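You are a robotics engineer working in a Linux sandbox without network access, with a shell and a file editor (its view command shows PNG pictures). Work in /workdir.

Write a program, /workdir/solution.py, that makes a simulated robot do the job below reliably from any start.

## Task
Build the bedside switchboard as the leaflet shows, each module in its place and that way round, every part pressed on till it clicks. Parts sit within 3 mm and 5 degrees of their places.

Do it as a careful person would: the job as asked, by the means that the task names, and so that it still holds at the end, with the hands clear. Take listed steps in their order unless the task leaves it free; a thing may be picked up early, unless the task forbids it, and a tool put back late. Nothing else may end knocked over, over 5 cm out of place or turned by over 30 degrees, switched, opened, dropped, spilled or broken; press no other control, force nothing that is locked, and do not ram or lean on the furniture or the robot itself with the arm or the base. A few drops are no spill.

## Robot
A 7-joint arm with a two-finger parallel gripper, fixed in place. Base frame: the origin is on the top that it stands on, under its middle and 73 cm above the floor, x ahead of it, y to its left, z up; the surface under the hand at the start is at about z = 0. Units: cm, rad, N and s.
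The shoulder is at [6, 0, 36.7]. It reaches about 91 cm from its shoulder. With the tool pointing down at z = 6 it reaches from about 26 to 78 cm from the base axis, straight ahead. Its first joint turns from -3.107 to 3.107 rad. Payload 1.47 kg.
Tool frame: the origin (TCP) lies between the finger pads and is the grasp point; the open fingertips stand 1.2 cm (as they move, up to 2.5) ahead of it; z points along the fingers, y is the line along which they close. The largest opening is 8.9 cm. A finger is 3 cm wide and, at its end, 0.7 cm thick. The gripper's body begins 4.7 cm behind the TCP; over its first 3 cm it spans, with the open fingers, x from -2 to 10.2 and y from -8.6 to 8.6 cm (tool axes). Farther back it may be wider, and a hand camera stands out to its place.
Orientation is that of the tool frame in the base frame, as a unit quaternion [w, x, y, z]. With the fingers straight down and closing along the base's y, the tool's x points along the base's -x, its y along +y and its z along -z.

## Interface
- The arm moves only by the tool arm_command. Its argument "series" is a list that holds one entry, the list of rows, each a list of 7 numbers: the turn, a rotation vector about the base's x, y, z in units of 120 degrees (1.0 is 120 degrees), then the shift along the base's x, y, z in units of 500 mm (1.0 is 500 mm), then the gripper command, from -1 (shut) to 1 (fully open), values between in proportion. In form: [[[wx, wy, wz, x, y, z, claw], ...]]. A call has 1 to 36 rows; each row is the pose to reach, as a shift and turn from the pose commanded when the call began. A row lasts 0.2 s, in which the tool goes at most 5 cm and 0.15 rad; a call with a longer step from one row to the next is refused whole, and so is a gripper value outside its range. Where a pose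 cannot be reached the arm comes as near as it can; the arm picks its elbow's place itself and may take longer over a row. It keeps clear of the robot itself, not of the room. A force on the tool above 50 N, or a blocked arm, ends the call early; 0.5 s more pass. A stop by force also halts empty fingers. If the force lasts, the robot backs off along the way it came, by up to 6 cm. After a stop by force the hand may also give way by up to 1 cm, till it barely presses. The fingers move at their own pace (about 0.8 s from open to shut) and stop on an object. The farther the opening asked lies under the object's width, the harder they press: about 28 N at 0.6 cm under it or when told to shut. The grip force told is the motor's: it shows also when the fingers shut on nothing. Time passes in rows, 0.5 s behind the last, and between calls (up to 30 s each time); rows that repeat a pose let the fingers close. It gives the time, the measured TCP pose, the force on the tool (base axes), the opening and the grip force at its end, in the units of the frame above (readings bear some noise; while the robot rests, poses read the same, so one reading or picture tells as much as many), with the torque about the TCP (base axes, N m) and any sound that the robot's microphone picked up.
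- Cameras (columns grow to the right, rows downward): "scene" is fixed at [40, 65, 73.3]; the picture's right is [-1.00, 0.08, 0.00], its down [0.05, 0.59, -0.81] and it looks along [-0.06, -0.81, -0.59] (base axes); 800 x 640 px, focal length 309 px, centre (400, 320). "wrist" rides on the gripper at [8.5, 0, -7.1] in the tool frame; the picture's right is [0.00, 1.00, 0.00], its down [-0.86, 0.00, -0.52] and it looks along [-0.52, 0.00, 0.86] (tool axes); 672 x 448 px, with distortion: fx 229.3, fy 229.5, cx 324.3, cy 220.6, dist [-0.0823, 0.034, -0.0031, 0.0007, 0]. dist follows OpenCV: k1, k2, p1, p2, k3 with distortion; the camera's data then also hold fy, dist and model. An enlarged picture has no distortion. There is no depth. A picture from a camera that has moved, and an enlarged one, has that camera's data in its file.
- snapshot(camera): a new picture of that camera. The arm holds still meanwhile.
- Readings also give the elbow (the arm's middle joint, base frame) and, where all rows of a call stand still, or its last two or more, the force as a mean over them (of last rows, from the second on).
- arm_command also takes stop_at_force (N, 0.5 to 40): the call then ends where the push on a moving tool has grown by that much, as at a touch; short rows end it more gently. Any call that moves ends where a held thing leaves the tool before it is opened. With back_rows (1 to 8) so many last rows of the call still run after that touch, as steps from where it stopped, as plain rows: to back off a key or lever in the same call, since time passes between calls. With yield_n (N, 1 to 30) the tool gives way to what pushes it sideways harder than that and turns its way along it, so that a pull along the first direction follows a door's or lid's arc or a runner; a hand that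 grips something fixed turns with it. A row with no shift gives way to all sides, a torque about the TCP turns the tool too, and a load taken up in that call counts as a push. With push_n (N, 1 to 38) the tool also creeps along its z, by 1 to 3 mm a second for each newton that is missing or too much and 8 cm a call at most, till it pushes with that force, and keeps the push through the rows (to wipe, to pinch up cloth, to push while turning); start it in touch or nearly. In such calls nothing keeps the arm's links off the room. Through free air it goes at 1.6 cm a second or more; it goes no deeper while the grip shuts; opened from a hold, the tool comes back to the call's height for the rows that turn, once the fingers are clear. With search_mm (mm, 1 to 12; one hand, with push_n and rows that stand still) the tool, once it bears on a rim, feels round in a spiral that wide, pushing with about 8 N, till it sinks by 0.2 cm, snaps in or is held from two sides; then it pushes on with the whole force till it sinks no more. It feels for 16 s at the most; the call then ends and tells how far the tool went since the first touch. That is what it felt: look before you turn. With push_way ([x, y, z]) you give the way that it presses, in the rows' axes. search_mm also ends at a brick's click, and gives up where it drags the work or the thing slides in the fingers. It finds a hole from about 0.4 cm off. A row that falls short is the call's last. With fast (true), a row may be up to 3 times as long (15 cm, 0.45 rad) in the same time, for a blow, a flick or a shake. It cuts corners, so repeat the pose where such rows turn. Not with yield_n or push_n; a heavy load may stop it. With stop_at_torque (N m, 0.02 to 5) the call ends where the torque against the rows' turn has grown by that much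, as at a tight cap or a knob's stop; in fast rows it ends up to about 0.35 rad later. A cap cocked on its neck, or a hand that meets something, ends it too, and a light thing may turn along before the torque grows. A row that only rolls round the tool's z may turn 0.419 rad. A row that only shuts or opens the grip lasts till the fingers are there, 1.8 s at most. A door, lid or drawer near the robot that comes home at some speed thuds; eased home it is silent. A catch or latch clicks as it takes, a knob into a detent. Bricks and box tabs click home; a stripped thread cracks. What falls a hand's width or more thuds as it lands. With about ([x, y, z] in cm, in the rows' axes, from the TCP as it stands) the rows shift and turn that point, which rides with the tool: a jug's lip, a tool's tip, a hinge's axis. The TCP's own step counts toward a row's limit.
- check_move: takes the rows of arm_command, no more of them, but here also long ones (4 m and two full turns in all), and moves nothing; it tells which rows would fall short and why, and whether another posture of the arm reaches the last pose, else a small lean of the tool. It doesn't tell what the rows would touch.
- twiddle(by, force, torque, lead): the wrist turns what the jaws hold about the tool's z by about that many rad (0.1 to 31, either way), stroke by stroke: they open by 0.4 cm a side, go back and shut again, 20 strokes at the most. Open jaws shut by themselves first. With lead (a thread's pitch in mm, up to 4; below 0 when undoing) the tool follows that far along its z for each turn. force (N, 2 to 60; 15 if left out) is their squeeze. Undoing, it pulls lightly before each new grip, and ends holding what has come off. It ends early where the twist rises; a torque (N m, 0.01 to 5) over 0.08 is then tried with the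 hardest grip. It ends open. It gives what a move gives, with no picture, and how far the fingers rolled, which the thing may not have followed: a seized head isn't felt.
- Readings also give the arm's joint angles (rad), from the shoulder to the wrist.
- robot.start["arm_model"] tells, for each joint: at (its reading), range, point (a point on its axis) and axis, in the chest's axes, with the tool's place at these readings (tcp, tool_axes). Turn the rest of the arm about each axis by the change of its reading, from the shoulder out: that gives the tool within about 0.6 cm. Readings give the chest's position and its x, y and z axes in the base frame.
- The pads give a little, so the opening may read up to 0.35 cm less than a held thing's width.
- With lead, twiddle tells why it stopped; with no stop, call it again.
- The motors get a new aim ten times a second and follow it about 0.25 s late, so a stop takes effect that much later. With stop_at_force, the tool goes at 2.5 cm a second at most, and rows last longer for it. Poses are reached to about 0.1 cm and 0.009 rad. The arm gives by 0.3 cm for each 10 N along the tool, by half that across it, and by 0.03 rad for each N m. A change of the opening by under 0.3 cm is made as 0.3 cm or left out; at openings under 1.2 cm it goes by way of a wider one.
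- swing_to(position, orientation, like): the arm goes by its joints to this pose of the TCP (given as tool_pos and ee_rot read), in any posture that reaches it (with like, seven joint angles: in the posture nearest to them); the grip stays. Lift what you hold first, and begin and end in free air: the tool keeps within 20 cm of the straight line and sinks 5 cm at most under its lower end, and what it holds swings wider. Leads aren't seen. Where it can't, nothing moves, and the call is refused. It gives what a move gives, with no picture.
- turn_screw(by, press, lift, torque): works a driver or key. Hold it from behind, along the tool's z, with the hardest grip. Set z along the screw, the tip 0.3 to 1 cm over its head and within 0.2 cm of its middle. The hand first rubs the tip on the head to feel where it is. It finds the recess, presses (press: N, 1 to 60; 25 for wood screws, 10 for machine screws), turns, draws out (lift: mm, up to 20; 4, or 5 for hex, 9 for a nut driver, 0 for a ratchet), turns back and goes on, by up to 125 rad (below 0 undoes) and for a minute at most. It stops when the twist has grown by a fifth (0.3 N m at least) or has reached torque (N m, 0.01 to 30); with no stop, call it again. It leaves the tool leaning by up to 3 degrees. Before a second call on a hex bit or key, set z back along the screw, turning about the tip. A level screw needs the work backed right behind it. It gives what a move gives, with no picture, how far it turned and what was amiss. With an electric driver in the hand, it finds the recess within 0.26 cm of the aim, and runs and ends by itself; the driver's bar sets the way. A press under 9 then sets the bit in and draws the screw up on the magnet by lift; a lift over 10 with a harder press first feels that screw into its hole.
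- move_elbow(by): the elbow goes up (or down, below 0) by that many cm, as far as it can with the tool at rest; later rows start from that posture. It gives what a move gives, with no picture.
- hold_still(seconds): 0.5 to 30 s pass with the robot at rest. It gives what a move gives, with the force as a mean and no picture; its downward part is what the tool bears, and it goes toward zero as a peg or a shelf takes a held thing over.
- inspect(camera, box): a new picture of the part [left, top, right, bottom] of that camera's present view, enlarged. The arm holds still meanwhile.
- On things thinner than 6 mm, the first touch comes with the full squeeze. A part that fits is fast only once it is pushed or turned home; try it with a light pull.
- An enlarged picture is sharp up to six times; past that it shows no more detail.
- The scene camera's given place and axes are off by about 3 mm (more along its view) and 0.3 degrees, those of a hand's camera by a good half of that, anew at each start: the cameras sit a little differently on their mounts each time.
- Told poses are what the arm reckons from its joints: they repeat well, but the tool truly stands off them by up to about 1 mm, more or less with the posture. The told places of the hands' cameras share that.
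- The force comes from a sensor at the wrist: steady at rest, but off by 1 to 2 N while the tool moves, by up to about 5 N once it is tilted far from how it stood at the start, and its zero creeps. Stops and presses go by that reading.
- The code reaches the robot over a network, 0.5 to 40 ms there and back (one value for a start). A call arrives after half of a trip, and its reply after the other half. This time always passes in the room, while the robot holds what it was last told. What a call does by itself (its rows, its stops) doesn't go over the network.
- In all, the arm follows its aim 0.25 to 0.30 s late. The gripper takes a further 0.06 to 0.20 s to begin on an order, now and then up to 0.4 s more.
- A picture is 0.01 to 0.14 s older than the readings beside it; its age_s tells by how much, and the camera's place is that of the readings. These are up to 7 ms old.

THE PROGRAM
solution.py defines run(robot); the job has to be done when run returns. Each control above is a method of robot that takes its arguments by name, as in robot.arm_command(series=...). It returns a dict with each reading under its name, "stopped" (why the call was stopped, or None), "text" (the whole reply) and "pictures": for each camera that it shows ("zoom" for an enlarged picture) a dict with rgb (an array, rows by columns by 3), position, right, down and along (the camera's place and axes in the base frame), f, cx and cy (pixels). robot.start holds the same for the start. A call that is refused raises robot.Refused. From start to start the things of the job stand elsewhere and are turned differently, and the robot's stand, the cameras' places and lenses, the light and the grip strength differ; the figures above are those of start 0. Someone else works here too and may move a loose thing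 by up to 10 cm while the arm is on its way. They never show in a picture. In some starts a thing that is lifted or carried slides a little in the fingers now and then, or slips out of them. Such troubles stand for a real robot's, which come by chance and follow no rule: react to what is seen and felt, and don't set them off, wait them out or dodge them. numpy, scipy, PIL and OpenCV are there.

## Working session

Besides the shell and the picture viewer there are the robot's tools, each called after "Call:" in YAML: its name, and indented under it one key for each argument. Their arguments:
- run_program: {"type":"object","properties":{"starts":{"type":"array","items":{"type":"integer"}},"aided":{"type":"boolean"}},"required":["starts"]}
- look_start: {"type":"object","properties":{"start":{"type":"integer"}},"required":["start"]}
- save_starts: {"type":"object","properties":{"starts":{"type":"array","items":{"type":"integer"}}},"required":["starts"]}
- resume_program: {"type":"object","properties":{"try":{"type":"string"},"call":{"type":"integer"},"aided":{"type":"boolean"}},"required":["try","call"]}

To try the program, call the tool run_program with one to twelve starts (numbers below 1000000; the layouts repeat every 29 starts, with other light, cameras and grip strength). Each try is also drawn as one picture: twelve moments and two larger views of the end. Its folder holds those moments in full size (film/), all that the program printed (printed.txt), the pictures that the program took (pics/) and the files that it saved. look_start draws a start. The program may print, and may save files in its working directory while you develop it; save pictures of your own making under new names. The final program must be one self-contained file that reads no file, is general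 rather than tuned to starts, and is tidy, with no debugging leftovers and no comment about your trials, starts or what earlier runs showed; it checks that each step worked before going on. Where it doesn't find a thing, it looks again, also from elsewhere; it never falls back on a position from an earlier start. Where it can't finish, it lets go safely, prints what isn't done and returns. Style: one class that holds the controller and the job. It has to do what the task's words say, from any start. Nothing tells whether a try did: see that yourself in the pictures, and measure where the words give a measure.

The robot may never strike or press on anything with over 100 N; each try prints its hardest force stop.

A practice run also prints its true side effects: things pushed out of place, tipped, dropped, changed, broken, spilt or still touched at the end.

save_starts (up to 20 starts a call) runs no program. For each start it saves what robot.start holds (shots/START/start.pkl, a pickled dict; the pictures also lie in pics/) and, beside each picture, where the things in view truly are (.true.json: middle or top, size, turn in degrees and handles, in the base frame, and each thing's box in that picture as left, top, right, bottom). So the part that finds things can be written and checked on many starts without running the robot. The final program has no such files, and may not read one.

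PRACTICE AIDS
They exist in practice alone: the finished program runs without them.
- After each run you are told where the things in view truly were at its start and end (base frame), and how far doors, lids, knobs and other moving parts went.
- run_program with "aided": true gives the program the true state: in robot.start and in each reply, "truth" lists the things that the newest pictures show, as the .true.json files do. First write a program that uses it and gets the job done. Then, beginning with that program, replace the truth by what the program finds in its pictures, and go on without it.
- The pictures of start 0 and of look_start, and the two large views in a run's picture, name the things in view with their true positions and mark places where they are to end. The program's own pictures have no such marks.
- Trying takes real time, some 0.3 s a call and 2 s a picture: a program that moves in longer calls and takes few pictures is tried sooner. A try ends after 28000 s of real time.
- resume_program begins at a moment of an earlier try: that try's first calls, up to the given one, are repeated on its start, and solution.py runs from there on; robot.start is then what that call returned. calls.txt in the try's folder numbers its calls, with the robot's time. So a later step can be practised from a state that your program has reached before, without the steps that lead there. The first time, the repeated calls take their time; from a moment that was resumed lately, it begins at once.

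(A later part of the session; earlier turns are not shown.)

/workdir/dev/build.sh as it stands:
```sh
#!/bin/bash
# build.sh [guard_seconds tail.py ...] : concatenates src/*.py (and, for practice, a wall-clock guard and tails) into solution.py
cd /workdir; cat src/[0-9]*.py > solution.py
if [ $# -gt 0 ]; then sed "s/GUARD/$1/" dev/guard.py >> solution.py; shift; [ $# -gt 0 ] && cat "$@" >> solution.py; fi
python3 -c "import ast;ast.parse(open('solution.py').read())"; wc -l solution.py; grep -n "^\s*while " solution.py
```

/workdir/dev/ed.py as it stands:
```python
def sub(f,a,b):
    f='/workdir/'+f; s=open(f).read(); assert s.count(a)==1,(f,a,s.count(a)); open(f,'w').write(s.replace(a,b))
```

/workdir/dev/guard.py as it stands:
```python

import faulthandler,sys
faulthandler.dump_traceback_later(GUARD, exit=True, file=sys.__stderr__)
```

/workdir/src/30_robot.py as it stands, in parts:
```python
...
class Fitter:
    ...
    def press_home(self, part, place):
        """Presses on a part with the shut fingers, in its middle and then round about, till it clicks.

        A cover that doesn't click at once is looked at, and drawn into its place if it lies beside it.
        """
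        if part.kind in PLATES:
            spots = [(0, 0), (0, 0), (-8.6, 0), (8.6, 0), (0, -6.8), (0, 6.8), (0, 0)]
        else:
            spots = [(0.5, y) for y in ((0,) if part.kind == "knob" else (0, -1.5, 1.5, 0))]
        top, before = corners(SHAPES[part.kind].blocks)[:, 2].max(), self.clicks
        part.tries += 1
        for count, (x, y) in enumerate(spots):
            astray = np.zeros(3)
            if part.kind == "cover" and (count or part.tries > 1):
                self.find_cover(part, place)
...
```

```bash
cd /workdir; cat dev/log_tail.py | head -60; tail -80 runs/025_start15/log.txt | cut -c1-200
```

```text
import pickle, time, traceback
NAMES={'surface case':'case','grid frame':'grid','cover plate':'cover','indicator module':'indicator','white switch module':'switch','dimmer module':'dimmer','fan regulator module':'fan','three-pin module':'socket','red switch module':'red','charger module':'charger','blank module':'blank','small knob':'knob'}
np.set_printoptions(suppress=True, precision=2, linewidth=200)
_log=open('log.txt','w',buffering=1)
def say(*a): print(*a,file=_log)
class Spy:
    def __init__(s,robot): s.r=robot; s.n=0; s.start=robot.start; s.Refused=robot.Refused; s.truth=[]; s.f=None; s.states={}
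    def __getattr__(s,name):
        def call(**k):
            s.n+=1
            fr=sys._getframe(1); who=[]
            for _ in range(12):
                if fr is None or fr.f_code.co_name in('work','run'): break
                if fr.f_code.co_name not in who+['glide','swing','<listcomp>','inner']: who.append(fr.f_code.co_name)
                fr=fr.f_back
            try: r=getattr(s.r,name)(**k)
            except s.Refused as e:
                s.n-=1; say('  ',name,'<'.join(who[:3]),'REFUSED',str(e)[:200],s.f.joints,np.array(k.get('like',0)))
                if name=='swing_to':
                    T=arm(np.array([k['like']]))[0][0]; s.n+=1
                    try: say('   CHECK',s.r.check_move(series=[[[*(rotation_vector(T@inverse(s.f.pose))/np.radians(120)).tolist(),*((T-s.f.pose)[:3,3]/50).tolist(),0.0]]])['text'][:400].replace('\n',' '))
                    except s.Refused as e2: s.n-=1; say('   CHECK refused',str(e2)[:100])
                raise
            if r.get('truth'): s.truth=[t for t in r['truth'] if t['name'] in NAMES and 'size' in t]
            if name=='inspect': say(s.n,'photo','<'.join(who[1:3]),k['box']); return r
            f=s.f; p=np.array(r['tool_pos'])
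            if f is not None and f.site is not None: p=at(inverse(f.site),p)
            o={a:b for a,b in k.items() if a not in('series','position','orientation','like','push_way')}
            dq=''
            if name=='swing_to': d=np.abs(np.array(r['joint angles'])-k['like']).max(); dq=f'dq {d:.2f}' if d>.1 else ''
            heard=r['text'].partition('heard:')[2].split('\n')[0]
            say(s.n,f"{r['time']:.1f}",'<'.join(who[:3]),o or '',p,'w',r['gripper_width'],'F',np.array(r['ft_force']),dq,'HEARD'+heard if heard else '',('STOP '+r['stopped'][:110]) if r['stopped'] else '')
            return r
        return call
def err(spy,kind,T):
    c=[t for t in spy.truth if NAMES[t['name']]==kind]
    if not c: return ''
    s=corners(SHAPES[kind].blocks); m=at(T,(s.min(0)+s.max(0))/2); t=min(c,key=lambda t:np.linalg.norm(t['centre']-m))
    return f"err {m-t['centre']} tilt {np.degrees(np.arccos(np.clip(T[2,2],-1,1))):.0f}/{t['tilt']} yaw {np.degrees(heading(T)):.0f}/{t['yaw']}"
class Dev(Fitter):
    def where(s,p): return f"{p.kind} {at(inverse(s.site),at(p.pose,middle_of(p.kind)))} up {p.pose[2,2]:.2f} m {p.match:.2f}"
    def take_stock(s,views,span,least):
        old=list(s.loose); super().take_stock(views,span,least)
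        for p in s.loose:
            if not any(p is o for o in old) or span is WHOLE: say('   stock',s.where(p))
        say('   missing',s.missing())
    def search_work(s):
        super().search_work(); say('   on work',[s.where(p) for p in s.loose if s.over_work(p)])
    def confirm(s,p,v):
        b=p.pose; r=super().confirm(p,v); say('   confirm',s.where(p),'moved',(p.pose-b)[:3,3],r,err(s.robot,p.kind,p.pose)); return r
    def check_hold(s):
        h=s.hold; super().check_hold()
        say('   hold',s.held.kind,(s.hold-h)[:3,3],rotation_vector(s.hold@inverse(h)),err(s.robot,s.held.kind,s.pose@s.hold))
    def check_work(s):
        b=s.seat; super().check_work(); say('   seat',(s.seat-b)[:3,3],round(heading(s.seat)-heading(b),4),err(s.robot,'case',s.built[0].pose))
    def do_step(s):
        say('== step',len(STEPS_OF_LEAFLET)-len(s.steps),s.steps[0][0],'call',s.robot.n,'cpu',round(time.process_time()))
        pickle.dump({k:v for k,v in s.__dict__.items() if k not in('robot','reply')},open(f'state{s.robot.n}.pkl','wb'))
65 photo view_from_above<find_cover [210, 49, 437, 270]
66 1417.3 <genexpr><travel<view_from_above  [ 0.02 -0.   21.01] w 8.87 F [0.8 0.2 0.3] dq 0.16  
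67 photo view_from_above<find_cover [211, 48, 438, 270]
68 1435.8 grip<press_home<do_step  [ 0.02 -0.   21.  ] w 0.0 F [ 0.8 -0.3  0. ]   
69 1436.8 <genexpr><travel<hover  [-0.12 -0.21 13.71] w 0.0 F [1.  0.1 0.4]   
70 1439.3 press_home<do_step {'stop_at_force': 5} [-0.04 -0.05 10.93] w 0.0 F [ 0.9 -0.2  1.2]   STOP stopped in row 7: the force on the tool changed by as much as was asked; the commanded pose now li
71 1440.8 press_home<do_step {'push_n': 5} [-0.04  0.01 10.93] w 0.0 F [0.3 1.2 4.4]   
72 1442.8 push<press<press_home {'push_n': 36, 'yield_n': 2} [-0.1  -0.   10.81] w 0.0 F [-3.9 -0.3 37.3]  HEARD snap 
73 1444.1 push<press<press_home {'push_n': 2, 'yield_n': 2} [ 0.34 -0.4  10.82] w 0.0 F [1.5 0.9 3.5]   
74 1445.1 press_home<do_step  [ 0.55 -0.51 13.59] w 0.0 F [ 0.7 -0.1  0. ]   
== step 14 knob call 74 cpu 97
75 1446.6 grip<view_from_above<check_work  [ 0.54 -0.51 13.6 ] w 8.87 F [ 0.5 -0.3  0. ]   
76 1447.6 <genexpr><travel<view_from_above  [-0.02  0.01 21.01] w 8.87 F [0.8 0.1 0.1]   
77 photo view_from_above<check_work [210, 49, 438, 270]
78 1451.9 <genexpr><travel<view_from_above  [ 0.03 -0.   20.96] w 8.87 F [ 0.7 -0.2  0.1] dq 0.12  
79 photo view_from_above<check_work [209, 49, 437, 270]
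   seat [ 0.02  0.04 -0.  ] -0.0032 err [ 0.5  -0.51  0.05] tilt 0/0 yaw -135/-135.0
80 1453.3 grip<pick<do_step  [ 0.03  0.   20.95] w 3.23 F [ 0.6  0.  -0.1]   
81 1455.5 <genexpr><travel<pick  [  0.14 -10.26  15.7 ] w 3.23 F [ 0.6 -0.1  0.2]   
82 1456.5 <genexpr><travel<pick  [  0.1  -10.26   9.66] w 3.23 F [ 0.4  0.2 -0.1]   
83 photo pick<do_step [264, 158, 381, 281]
   confirm knob [  0.2  -10.22   2.45] up 1.00 m 0.56 moved [-0.05 -0.1   0.  ] True err [-0.01 -0.13 -0.05] tilt 0/0 yaw 70/25.0
84 1459.2 approach<pick<do_step {'stop_at_force': 6} [  0.26 -10.22   5.4 ] w 3.23 F [-0.2 -0.6  1.8]   STOP stopped in row 3: the force on the tool changed by as much as was asked; the commanded pose
85 1460.6 withdraw<pick<do_step  [  0.26 -10.25  10.49] w 3.23 F [0.7 0.  0. ]   
!!  the fingers met something by the knob
86 1461.9 withdraw<recover  [  0.32 -10.3   15.58] w 3.23 F [ 0.3 -0.1  0.2]   
== step 14 knob call 86 cpu 97
87 1463.9 grip<view_from_above<search_work  [  0.31 -10.28  15.62] w 8.87 F [ 0.8 -0.2  0. ]   
88 1466.0 <genexpr><travel<view_from_above  [ 0.01  0.02 21.06] w 8.87 F [0.4 0.2 0.1]   
89 photo view_from_above<search_work [209, 49, 436, 270]
90 1467.3 <genexpr><travel<look  [ 3.99 -5.15 25.21] w 8.87 F [ 0.7 -0.1  0.2]   
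91 photo views_of<search_work [245, 34, 394, 194]
92 1468.9 <genexpr><travel<look  [-7.15 -6.07 23.67] w 8.87 F [ 0.5  0.1 -0.1]   
93 photo views_of<search_work [242, 101, 382, 224]
94 1472.1 <genexpr><travel<look  [ 0.17 -7.6  23.95] w 8.87 F [ 0.7  0.1 -0.1]   
95 photo views_of<search_work [258, 100, 403, 222]
96 1473.6 <genexpr><travel<look  [ 6.7  -1.09 24.09] w 8.87 F [ 0.7 -0.2  0.1]   
97 1475.0 <genexpr><travel<look  [ 6.22  5.43 16.93] w 8.87 F [ 0.6 -0.7  0.1]   
98 photo views_of<search_work [245, 118, 408, 253]
   on work []
99 1476.8 <genexpr><travel<look  [ 1.45 -3.02 19.87] w 8.87 F [ 0.8 -0.1  0.9]   
100 photo views_of<search [186, 25, 461, 306]
101 1478.7 <genexpr><travel<look  [-9.21 -1.42 16.39] w 8.87 F [0.9 0.  0.7]   
102 photo views_of<search [240, 0, 481, 291]
103 1480.6 <genexpr><travel<look  [ -3.52 -22.05  16.79] w 8.87 F [ 0.8 -0.3 -0.6]   
104 photo views_of<search [240, 37, 515, 334]
105 1486.2 <genexpr><travel<look  [ 4.91 -4.28 19.78] w 8.87 F [ 0.6 -0.1  0. ]   
106 photo views_of<search [180, 0, 483, 247]
   stock knob [  0.13 -10.27   2.45] up 1.00 m 0.66
   missing []
107 1489.8 grip<pick<rearrange  [ 4.9  -4.3  19.77] w 3.33 F [ 0.5 -0.1  0.1]   
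108 1493.4 <genexpr><travel<pick  [  0.06 -13.07  15.23] w 3.33 F [ 0.8 -0.2 -0.4]   
109 1494.5 <genexpr><travel<pick  [  0.05 -13.07   9.25] w 3.33 F [ 0.5 -0.1 -0.2]   
110 photo pick<rearrange [266, 138, 382, 258]
   confirm knob [  0.04 -10.14   2.45] up 1.00 m 0.47 moved [ 0.16 -0.03  0.  ] True err [ 0.16 -0.08 -0.05] tilt 0/0 yaw 179/25.0
111 1497.1 approach<pick<rearrange {'stop_at_force': 6} [  0.09 -10.38   5.02] w 3.33 F [ 0.8 -0.1 -0.4]   
112 1498.8 pick<rearrange<<genexpr>  [  0.09 -10.38   5.02] w 1.84 F [ 0.7  0.1 -0.1]   
113 1500.1 withdraw<pick<rearrange  [  0.04 -12.91  10.14] w 1.84 F [ 0.8 -0.4 -0.4]   
114 1501.5 <genexpr><travel<put  [ -5.32 -16.32  16.21] w 1.84 F [ 1.  -0.3 -0.7] dq 0.11  
115 1502.9 <genexpr><travel<put  [-14.02 -21.97   7.55] w 1.84 F [ 0.8 -0.1 -0.3]   
116 1506.6 put<rearrange<<genexpr> {'stop_at_force': 3} [-12.11 -20.19   3.29] w 1.84 F [0.6 0.  0.2]   STOP stopped in row 12: the force on the tool changed by as much as was asked; the commanded pos
117 1507.8 let_go<put<rearrange  [-12.11 -20.19   3.28] w 3.03 F [ 0.7 -0.3 -0.3]   
118 1509.1 withdraw<put<rearrange  [-13.86 -22.01   7.72] w 3.03 F [ 0.8 -0.3 -0.2]   
119 1510.4 grip<pick<do_step  [-13.88 -22.01   7.71] w 3.33 F [ 0.5  0.  -0.2]   
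120 1511.9 <genexpr><travel<pick  [-11.98 -19.95   7.98] w 3.33 F [0.9 0.  0.2]   
121 photo pick<do_step [263, 158, 379, 280]
   confirm knob [-12.   -20.06   0.75] up 1.00 m 0.54 moved [-0.04  0.06  0.  ] True err [ 0.04 -0.05 -0.05] tilt 0/0 yaw 130/-19.0
122 1514.5 approach<pick<do_step {'stop_at_force': 6} [-12.03 -20.07   2.97] w 3.33 F [ 0.9 -0.1 -0.2]   
123 1516.2 pick<do_step  [-11.99 -20.08   2.96] w 1.84 F [0.7 0.  0. ]   
124 1517.6 withdraw<pick<do_step  [-12.03 -20.11   7.49] w 1.84 F [ 0.5 -0.1  0.1]   
125 1518.7 <genexpr><travel<hover  [-6.32 -6.56 17.12] w 1.84 F [ 0.6 -0.2 -0.4]   
126 1519.8 <genexpr><travel<hover  [ 3.44  3.41 14.28] w 1.84 F [ 0.8 -0.3  0.1]   
127 photo check_hold<set_in [286, 224, 362, 310]
   hold knob [-0.   -0.03 -0.  ] [-0.  0.  0.] err [ 0.02 -0.05  0.07] tilt 0/0 yaw -135/-75.0
128 1522.2 set_in<do_step {'stop_at_force': 4} [ 3.36  3.35 11.75] w 1.84 F [ 0.9 -0.8  0.1]   
129 1524.2 push<press<set_in {'push_n': 25, 'yield_n': 2} [ 3.37  3.41 11.32] w 1.84 F [-2.9 -0.5 25. ]  HEARD snap 
130 1525.5 push<press<set_in {'push_n': 2, 'yield_n': 2} [ 3.4   3.36 11.33] w 1.84 F [ 2.8 -0.7  3.4]   
131 1527.4 let_go<do_step  [ 3.41  3.37 11.33] w 2.65 F [ 0.5 -0.1 -0.1]   
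132 1528.3 do_step  [ 3.69  3.15 14.11] w 2.65 F [ 0.9 -0.4  0. ]   
133 1532.0 finish {'stop_at_force': 8} [ 3.61  3.15 22.  ] w 2.65 F [ 0.8 -0.2  0.2]   
```

```bash
cd /workdir; head -70 runs/025_start15/log.txt | grep -v "photo\|view_from_above\|travel" | cut -c1-170; grep -h -A12 "== step 12 cover" runs/02[23]_start*/log.txt | head -0; for d in runs/02[23]_start*; do echo $d $(awk '/== step 12/,/== step 13/' $d/log.txt | grep -c "push_n': 36") ; done
```

```text
== step 13 cover call 0 cpu 0
1 1242.2 grip<press_home<do_step  [-0.58 -0.21 14.66] w 0.0 F [ 0.8 -0.3  0.1]   
3 1245.0 press_home<do_step {'stop_at_force': 5} [-0.   -0.08 11.8 ] w 0.0 F [ 0.5 -0.1  0.6]   STOP stopped in row 4: the force on the tool changed by as much as was ask
4 1246.0 push<press<press_home {'push_n': 36, 'yield_n': 2} [-0.14 -0.04 11.81] w 0.0 F [0.  0.1 1.1]   STOP stopped in row 3: the force on the tool passed its limit at 5
5 1247.4 push<press<press_home {'push_n': 2, 'yield_n': 2} [-0.17 -0.02 11.81] w 0.0 F [ 0.4 -0.2  0.7]   
6 1248.3 press_home<do_step  [-0.15 -0.02 14.77] w 0.0 F [ 0.5 -0.2  0.3]   
12 1272.7 grip<press_home<do_step  [ 0.   -0.   20.99] w 0.0 F [1.  0.  0.5]   
14 1275.6 press_home<do_step {'stop_at_force': 5} [ 0.41 -0.02 11.76] w 0.0 F [-0.4 -0.4  1.5]   STOP stopped in row 6: the force on the tool changed by as much as was as
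15 1277.8 press_home<do_step {'push_n': 5} [-0.01 -0.06 11.55] w 0.0 F [-0.7 -0.5  3.4]   
16 1278.7 press_home<do_step  [ 0.   -0.07 14.36] w 0.0 F [ 0.8 -0.2  0. ]   
22 1302.5 grip<press_home<do_step  [-0.05 -0.01 21.  ] w 0.0 F [0.3 0.  0.4]   
24 1305.6 press_home<do_step {'stop_at_force': 5} [-8.44  0.02 11.95] w 0.0 F [ 0.2 -0.6  2.1]   STOP stopped in row 5: the force on the tool changed by as much as was as
25 1307.4 press_home<do_step {'push_n': 5} [-8.58 -0.02 11.46] w 0.0 F [ 0.4 -0.3  0.2]   
26 1309.3 push<press<press_home {'push_n': 36, 'yield_n': 2} [-8.65  0.02 10.83] w 0.0 F [-1.5 -1.4 31.6]   
27 1310.7 push<press<press_home {'push_n': 2, 'yield_n': 2} [-8.25 -0.23 10.94] w 0.0 F [2.8 0.1 5.2]   
28 1311.6 press_home<do_step  [-7.98 -0.41 13.66] w 0.0 F [ 0.7 -0.1  0.1]   
34 1335.9 grip<press_home<do_step  [-0.02  0.   20.96] w 0.0 F [ 0.5 -0.2  0.1]   
36 1339.5 press_home<do_step {'stop_at_force': 5} [ 8.55 -0.19 10.95] w 0.0 F [ 0.6 -0.2  0.8]   STOP stopped in row 7: the force on the tool changed by as much as was as
37 1341.4 push<press<press_home {'push_n': 36, 'yield_n': 2} [ 8.55 -0.17 10.78] w 0.0 F [-2.   1.  35.3]   
38 1342.8 push<press<press_home {'push_n': 2, 'yield_n': 2} [ 8.98 -0.65 10.91] w 0.0 F [ 2.3 -0.2  2.8]   
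39 1343.7 press_home<do_step  [ 9.05 -0.7  13.76] w 0.0 F [ 0.7 -0.3  0. ]   
45 1368.7 grip<press_home<do_step  [ 0.   -0.   21.07] w 0.0 F [ 0.5 -0.1  0. ]   
47 1372.3 press_home<do_step {'stop_at_force': 5} [-0.29 -6.89 10.93] w 0.0 F [ 0.3 -0.2  1.8]   STOP stopped in row 7: the force on the tool changed by as much as was as
48 1374.0 press_home<do_step {'push_n': 5} [-0.21 -6.84 10.93] w 0.0 F [0.9 1.9 4.5]   
49 1376.0 push<press<press_home {'push_n': 36, 'yield_n': 2} [-0.24 -6.88 10.79] w 0.0 F [-3.7 -1.8 37.8]   
50 1377.3 push<press<press_home {'push_n': 2, 'yield_n': 2} [ 0.25 -7.16 10.94] w 0.0 F [2.7 0.4 3.7]   
51 1378.3 press_home<do_step  [ 0.46 -7.24 13.72] w 0.0 F [ 0.6  0.  -0.1]   
57 1402.6 grip<press_home<do_step  [-0.  0. 21.] w 0.0 F [ 0.5 -0.2  0.3]   
59 1406.2 press_home<do_step {'stop_at_force': 5} [ 0.    6.69 10.94] w 0.0 F [ 1.  -0.1  1.4]   STOP stopped in row 7: the force on the tool changed by as much as was as
60 1408.2 push<press<press_home {'push_n': 36, 'yield_n': 2} [-0.06  6.77 10.81] w 0.0 F [-1.5 -0.4 34.8]   
61 1409.5 push<press<press_home {'push_n': 2, 'yield_n': 2} [ 0.31  6.46 10.93] w 0.0 F [ 1.4 -0.3  5.4]   
62 1410.4 press_home<do_step  [ 0.48  6.25 13.64] w 0.0 F [0.8 0.1 0.4]   
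68 1435.8 grip<press_home<do_step  [ 0.02 -0.   21.  ] w 0.0 F [ 0.8 -0.3  0. ]   
runs/022_start0 0
runs/022_start1 1
runs/022_start10 1
runs/022_start12 1
runs/022_start2 1
runs/022_start38 1
runs/022_start5 1
runs/022_start6 0
runs/023_start13 1
runs/023_start14 6
runs/023_start15 6
runs/023_start16 1
runs/023_start17 1
runs/023_start18 1
runs/023_start19 1
runs/023_start6 6
runs/023_start9 1
```

```bash
cd /workdir; for s in 6 14 13; do echo START $s; awk '/== step 12/,/== step 13/' runs/023_start$s/log.txt | grep -v "photo\|view_from_above\|travel" | cut -c1-170; done
```

```text
START 6
== step 12 cover call 653 cpu 195
   seat [0.   0.05 0.  ] -0.0009 err [ 0.43 -0.5   0.03] tilt 1/0 yaw -135/-135.0
659 1023.1 grip<pick<do_step  [ 0.    0.   21.01] w 3.76 F [-0.7 -0.4  0.4]   
   confirm cover [26.75 -2.58  2.45] up 1.00 m 0.66 moved [ 0.02  0.16 -0.  ] True err [ 0.03  0.18 -0.05] tilt 1/0 yaw -135/-135.0
662 1027.3 approach<pick<do_step {'stop_at_force': 6} [26.78 -2.44  5.11] w 3.76 F [-0.6 -0.4  0.7]   
663 1029.0 pick<do_step  [26.79 -2.47  5.08] w 2.32 F [-0.7 -0.8  0.3]   
664 1030.3 withdraw<pick<do_step  [26.77 -2.49  9.6 ] w 2.32 F [-0.3 -0.5 -0.7]   
   hold cover [-0.01 -0.09  0.11] [ 0. -0. -0.] err [ 0.12  0.11 -0.18] tilt 0/1 yaw -135/-135.0
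668 1035.9 set_in<do_step {'stop_at_force': 4} [ 0.14 -0.1  11.21] w 2.32 F [-1.  -0.3  0.9]   STOP stopped in row 9: the force on the tool changed by as much as was aske
669 1036.6 do_step  [ 0.14 -0.1  11.22] w 2.32 F [-0.6 -0.5  0.9]   
670 1038.1 let_go<do_step  [ 0.19 -0.07 11.24] w 3.08 F [-0.6 -0.4  0.6]   
671 1039.0 do_step  [ 0.21 -0.11 14.21] w 3.08 F [-0.4 -0.3  0.5]   
672 1040.1 grip<press_home<do_step  [ 0.21 -0.11 14.2 ] w 0.0 F [-0.4 -0.2  0.4]   
674 1043.0 press_home<do_step {'stop_at_force': 5} [ 0.09 -0.17 11.49] w 0.0 F [-1.4  0.   1.7]   STOP stopped in row 6: the force on the tool changed by as much as was a
675 1045.2 push<press_home<do_step {'push_n': 36, 'yield_n': 2} [ 0.12 -0.05 11.37] w 0.0 F [-5.2 -0.3 36.2]   
676 1046.1 press_home<do_step  [ 0.68 -0.76 13.52] w 0.0 F [-0.4 -0.3  0.5]   
679 1049.9 press_home<do_step {'stop_at_force': 5} [-8.59 -0.05 11.87] w 0.0 F [-1.1 -0.8  2. ]   STOP stopped in row 5: the force on the tool changed by as much as was a
680 1052.0 push<press_home<do_step {'push_n': 36, 'yield_n': 2} [-8.66  0.02 10.74] w 0.0 F [-1.2 -0.7 31.2]   
681 1053.0 press_home<do_step  [-7.95 -0.59 12.93] w 0.0 F [-0.1 -0.6  0.3]   
684 1057.4 press_home<do_step {'stop_at_force': 5} [ 8.69 -0.09 10.87] w 0.0 F [-0.7 -0.4  1.8]   
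685 1059.5 push<press_home<do_step {'push_n': 36, 'yield_n': 2} [ 8.68 -0.06 10.72] w 0.0 F [-3.4  0.6 37.5]   
686 1060.4 press_home<do_step  [ 9.19 -0.73 13.13] w 0.0 F [-0.4 -0.3  0.5]   
689 1065.2 press_home<do_step {'stop_at_force': 5} [-0.02 -6.85 10.87] w 0.0 F [-0.5 -0.3  1.8]   STOP stopped in row 7: the force on the tool changed by as much as was a
690 1067.3 push<press_home<do_step {'push_n': 36, 'yield_n': 2} [-0.08 -6.86 10.73] w 0.0 F [-3.4 -1.9 36. ]   
691 1068.3 press_home<do_step  [ 0.55 -7.43 13.07] w 0.0 F [-0.5 -0.3  0.7]   
694 1072.6 press_home<do_step {'stop_at_force': 5} [ 0.15  6.75 10.86] w 0.0 F [-0.3 -0.5  2. ]   
695 1074.7 push<press_home<do_step {'push_n': 36, 'yield_n': 2} [ 0.11  6.83 10.72] w 0.0 F [-2.6  0.  35.1]   
696 1075.7 press_home<do_step  [ 0.7   6.1  12.75] w 0.0 F [-0.1 -0.2  0.5]   
698 1079.2 press_home<do_step {'stop_at_force': 5} [ 0.09 -0.03 10.86] w 0.0 F [-0.2 -0.3  1. ]   STOP stopped in row 7: the force on the tool changed by as much as was a
699 1081.5 push<press_home<do_step {'push_n': 36, 'yield_n': 2} [ 0.07 -0.01 10.73] w 0.0 F [-3.6 -0.6 37. ]  HEARD snap 
700 1082.4 press_home<do_step  [ 0.62 -0.66 12.95] w 0.0 F [-0.1 -0.3  0.2]   
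== step 13 knob call 700 cpu 195
START 14
== step 12 cover call 486 cpu 70
   seat [-0.01  0.01 -0.  ] -0.0038 err [ 0.41 -0.58 -0.02] tilt 0/0 yaw -135/-135.0
492 804.2 grip<pick<do_step  [-0.02 -0.04 20.96] w 3.74 F [-0.2  0.1 -0.4]   
   confirm cover [27.03 -2.58  2.44] up 1.00 m 0.93 moved [-0.08  0.01 -0.  ] True err [-0.1  -0.04 -0.06] tilt 0/0 yaw -135/-135.0
495 808.3 approach<pick<do_step {'stop_at_force': 6} [26.25 -2.61  5.03] w 3.74 F [-0.2  0.5  0.4]   
496 810.0 pick<do_step  [26.24 -2.57  5.04] w 2.33 F [-0.4 -0.1 -0.1]   
497 811.4 withdraw<pick<do_step  [26.25 -2.58  9.41] w 2.37 F [ 0.   1.2 -5.8]   
   hold cover [-0.2   0.03 -0.06] [0. 0. 0.] err [ 0.01  0.04 -0.09] tilt 0/4 yaw -135/-134.0
501 816.7 set_in<do_step {'stop_at_force': 4} [-0.54 -0.06 11.52] w 2.37 F [-0.8  0.8 -0.8]   STOP stopped in row 8: the force on the tool changed by as much as was asked
502 817.5 do_step  [-0.54 -0.06 11.53] w 2.37 F [-1.3  1.2 -0.8]   
503 818.4 let_go<do_step  [-0.53 -0.05 11.53] w 3.15 F [-0.4  0.4 -0.1]   
504 819.4 do_step  [-0.51 -0.07 14.53] w 3.15 F [-0.2  0.4 -0.4]   
505 820.5 grip<press_home<do_step  [-0.52 -0.06 14.55] w 0.0 F [-0.7  0.4 -0.5]   
507 823.8 press_home<do_step {'stop_at_force': 5} [-0.01 -0.03 11.47] w 0.0 F [-0.6  0.1  0.3]   STOP stopped in row 6: the force on the tool changed by as much as was as
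508 826.0 push<press_home<do_step {'push_n': 36, 'yield_n': 2} [ 0.09 -0.02 11.37] w 0.0 F [-4.3 -0.5 34.8]   
509 826.9 press_home<do_step  [ 0.88 -0.68 13.53] w 0.0 F [-0.4  0.  -0.5]   
512 830.8 press_home<do_step {'stop_at_force': 5} [-8.65 -0.03 11.86] w 0.0 F [-0.5  0.   1.2]   STOP stopped in row 5: the force on the tool changed by as much as was as
513 833.0 push<press_home<do_step {'push_n': 36, 'yield_n': 2} [-8.75  0.06 10.73] w 0.0 F [-1.5  0.7 31.6]   
514 834.1 press_home<do_step  [-7.96 -0.47 12.91] w 0.0 F [-0.3  0.  -0.3]   
517 838.9 press_home<do_step {'stop_at_force': 5} [ 8.51 -0.02 10.87] w 0.0 F [-0.4  0.4  0.4]   STOP stopped in row 7: the force on the tool changed by as much as was as
518 841.0 push<press_home<do_step {'push_n': 36, 'yield_n': 2} [ 8.51  0.01 10.72] w 0.0 F [-3.8  1.7 36.4]   
519 842.0 press_home<do_step  [ 9.18 -0.62 13.12] w 0.0 F [-0.5  0.3 -0.5]   
522 846.3 press_home<do_step {'stop_at_force': 5} [-0.07 -6.85 10.89] w 0.0 F [-0.3  0.2  0.7]   
523 848.4 push<press_home<do_step {'push_n': 36, 'yield_n': 2} [-0.14 -6.88 10.72] w 0.0 F [-4.2 -1.7 36.8]   
524 849.4 press_home<do_step  [ 0.62 -7.34 12.94] w 0.0 F [-0.3  0.3 -0.8]   
527 855.0 press_home<do_step {'stop_at_force': 5} [-0.08  6.75 10.86] w 0.0 F [-0.4  0.4  0.3]   STOP stopped in row 7: the force on the tool changed by as much as was as
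528 857.1 push<press_home<do_step {'push_n': 36, 'yield_n': 2} [-0.16  6.83 10.71] w 0.0 F [-5.1  0.  36.9]   
529 858.1 press_home<do_step  [ 0.58  6.16 12.66] w 0.0 F [ 0.1  0.3 -0.4]   
531 862.4 press_home<do_step {'stop_at_force': 5} [-0.06 -0.05 10.87] w 0.0 F [-0.1  0.4  0.1]   STOP stopped in row 7: the force on the tool changed by as much as was as
532 864.6 push<press_home<do_step {'push_n': 36, 'yield_n': 2} [-0.04 -0.04 10.73] w 0.0 F [-3.7 -0.2 35.7]  HEARD snap 
533 865.5 press_home<do_step  [ 0.61 -0.6  12.91] w 0.0 F [ 0.   0.6 -0.7]   
== step 13 knob call 533 cpu 71
START 13
== step 12 cover call 472 cpu 55
   seat [-0.04  0.01 -0.  ] 0.0056 err [0.65 0.   0.02] tilt 0/0 yaw -90/-90.0
478 772.9 grip<pick<do_step  [-0.04 -0.01 20.97] w 3.74 F [-0.3  1.3  0.6]   
   confirm cover [27.02 -2.43  2.44] up 1.00 m 0.93 moved [ 0.08 -0.02 -0.  ] True err [ 0.04  0.02 -0.06] tilt 0/0 yaw -90/-90.0
481 777.2 approach<pick<do_step {'stop_at_force': 6} [26.96 -2.43  5.11] w 3.74 F [-0.5  1.4  0.7]   
482 779.1 pick<do_step  [26.92 -2.36  5.13] w 2.3 F [-0.3  0.9  1.2]   
483 780.4 withdraw<pick<do_step  [26.93 -2.34  9.58] w 2.3 F [-0.4  1.4 -0.4]   
   hold cover [0.02 0.07 0.02] [-0.  0.  0.] err [ 0.02  0.03 -0.03] tilt 0/0 yaw -90/-90.0
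487 786.4 set_in<do_step {'stop_at_force': 4} [ 0.01 -0.01 11.24] w 2.3 F [-0.8  1.5  1.6]   STOP stopped in row 9: the force on the tool changed by as much as was asked;
488 787.1 do_step  [ 0.02 -0.02 11.3 ] w 2.3 F [-0.6  1.4  0. ]   
489 789.4 let_go<do_step  [-0.05 -0.06 11.31] w 3.1 F [-0.4  1.4  0.9]   
490 790.3 do_step  [-0.09 -0.1  14.27] w 3.1 F [-0.4  1.3  0.6]   
491 791.4 grip<press_home<do_step  [-0.09 -0.1  14.27] w 0.0 F [-0.4  1.4  0.6]   
493 794.7 press_home<do_step {'stop_at_force': 5} [-0.01 -0.05 10.88] w 0.0 F [-0.2  1.2  1.4]   STOP stopped in row 7: the force on the tool changed by as much as was as
494 796.8 push<press_home<do_step {'push_n': 36, 'yield_n': 2} [ 0.02 -0.03 10.71] w 0.0 F [-2.3  3.  36.2]  HEARD snap 
495 797.8 press_home<do_step  [-0.39 -0.74 13.24] w 0.0 F [-0.3  1.6  0.6]   
== step 13 knob call 495 cpu 55
```

```bash
cd /workdir/dev; python3 - <<'EOF'
from ed import sub
sub('src/30_robot.py', "spots = [(0, 0), (0, 0), (-8.6, 0), (8.6, 0), (0, -6.8), (0, 6.8), (0, 0)]",
 "spots = [spot for edge in ((0, 0), (-8.6, 0), (8.6, 0), (0, -6.8), (0, 6.8)) for spot in (edge, (0, 0))]")
EOF
cat t_mock.py | head -80; (timeout 550 python3 t_mock.py 0 4 9 16 | grep -v "^('" | tail -20)
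```

```text
from lib import *
import lib
R=pickle.load(open('world.pkl','rb'))
STAT={}
class Mock:
    class Refused(Exception): pass
    def __init__(s,n):
        s.start=pickle.load(open(f'/workdir/shots/{n}/start.pkl','rb')); s.q=np.array([0,-.5,0,2.6,0,1,0.]); s.t=0; s.n=0; s.w=8.88; s.worst=9
        s.start.update(s.rep())
    def rep(s,**k):
        T=arm(s.q[None])[0][0]; x,y,z,w=Rotation.from_matrix(T[:3,:3]).as_quat(); s.n+=1
        return {**dict(tool_pos=T[:3,3],ee_rot=[w,x,y,z],gripper_width=s.w,gripper_force=20,stopped=None,time=s.t,text='',ft_force=[0,0,0]),'joint angles':s.q,**k}
    def swing_to(s,position,orientation,like):
        dt=.7+1.2*np.abs(s.q-like).max()
        if s.f.held:
            for u in np.arange(0,dt,.1): s.under(arm((s.q+u/dt*(np.array(like)-s.q))[None])[0][0],s.t+u)
        s.t+=dt; s.q=np.array(like); return s.rep()
    def under(s,T,t):
        f=s.f
        if 1<t-s.t0<4.5:
            p=at(T@f.hold,middle_of(f.held.kind)); x,y,z=at(inverse(f.site),p)
            def over(B,m=0): return len(B) and (distance(np.array([[p[0],p[1],h] for h in np.arange(0,p[2],.5)]),B)<m).any()
            w='work' if over(f.work_so_far(),.5) or abs(x)<10 and abs(y)<7.5 else 'plate' if any(over(solid_of(q),.5) for q in f.loose if q.kind in PLATES) else 'slab' if over(STAND,.5) else 'leaflet' if over(placed(f.site,f.leaflet),.5) else 'off' if abs(x)>55 or y<-38 else 'part' if any(over(solid_of(q),.5) for q in f.loose) else 'ground'
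            STAT.setdefault((f.held.kind if f.held.kind in PLATES+('knob',) else 'module',w),[]).append(z)
    def arm_command(s,series,**k):
        rows=np.array(series[0]); assert 1<=len(rows)<=36,len(rows)
        r=rows[-1]; T=arm(s.q[None])[0][0]; N=turn(r[:3]*np.radians(120))@T; N[:3,3]=T[:3,3]+r[3:6]*50; q,ok=settle_joints(N[None],s.q[None]); s.q=q[0]
        if not ok[0]: print('   unreachable glide',sys._getframe(2).f_code.co_name,N[:3,3],s.q)
        if not s.f.held: s.t0=s.t+1.4
        else:
            for u in np.arange(0,.5+.2*len(rows),.1): s.under(N,s.t+u)
        o=(r[6]+1)*4.44; s.t+=.5+max(.2*len(rows),np.linalg.norm(r[3:6])*20*('stop_at_force' in k))
        s.w=o+.8 if sys._getframe(2).f_code.co_name=='pick' and 'stop_at_force' not in k or s.f.held else o
        return s.rep(text='heard: snap' if 'push_n' in k else '')
lib.study=lambda *a:None
for n in [int(a) for a in sys.argv[1:]] or sorted(R):
    site,parts,F=R[n]; m=Mock(n); t0=time.time()
    class D(Fitter):
        def find_site(s): s.built=[parts[0]]; s.leaflet=placed(shift(19.5*Y)@LEANING,SHAPES['leaflet'].blocks); s.lay_out(parts[0].pose)
        def survey(s):
            s.surveys+=1
            if s.white is None:
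                s.white=np.zeros(3); s.loose=parts[1:]+F; s.all=list(s.loose)
                for f in s.loose: f.pose=rested(f.kind,f.pose,site); f.moves=f.tries=0
        def search(s,p,r): s.views_of(at(inverse(site),p)[:2],[],28)
        def search_work(s): pass
        def lose(s,p): s.lost_at=p.pose[:3,3]
        def rake(s,p,plan): super().rake(p,plan); print('  raked')
        def travel(s,g):
            if awkwardness(g[None])[0]>2.2: print('   awk',sys._getframe(1).f_code.co_name,s.steps[0][0],awkwardness(g[None]),g,arm(g[None])[0][0,:3,3])
            try: super().travel(g)
            except RuntimeError:
                e=np.array([s.joints,g]); T=arm(e)[0]; print('NOWAY',sys._getframe(1).f_code.co_name,s.steps[0][0],e,T[:,:3,3],T[:,:3,2],hand_clearance(T,s.carried(),s.obstacles()),arm_clearance(e,s.obstacles())); pickle.dump((e,s.carried(),s.obstacles()),open(f'/tmp/nw{n}.pkl','wb')); raise
        def put(s,g,e):
            if len(sys.argv)==2: print('   put',s.held.kind,at(inverse(site),g[:3,3]),g[2,2].round(2),np.linalg.norm(g[:2,3]).round())
            super().put(g,e)
        def photo(s,p): return None
        def confirm(s,p,v): return True
        def name_modules(s): pass
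        def check_hold(s): pass
        def check_work(s):
            q,c=postures(s.site@shift(21*Z)@DOWN@spin(Z,np.array([0,np.pi])),s.obstacles(),s.joints); s.view_from_above(q[c.argmin()])
            if np.isfinite(c).sum()<2: print('   one view only')
    m.f=f=D(m); f.work(); print(n,'calls',m.n,'sim',round(m.t),'cpu',round(time.time()-t0))

for k in sorted(STAT): print(k,len(STAT[k]),np.percentile(STAT[k],[10,50,90]).round())
the switchboard is built
0 calls 387 sim 561 cpu 19
the switchboard is built
4 calls 354 sim 519 cpu 17
  raked
the switchboard is built
9 calls 355 sim 509 cpu 36
the switchboard is built
16 calls 403 sim 573 cpu 19
```

```bash
cd /workdir; dev/build.sh 3300 dev/log_tail.py
```

```text
1954 solution.py
```

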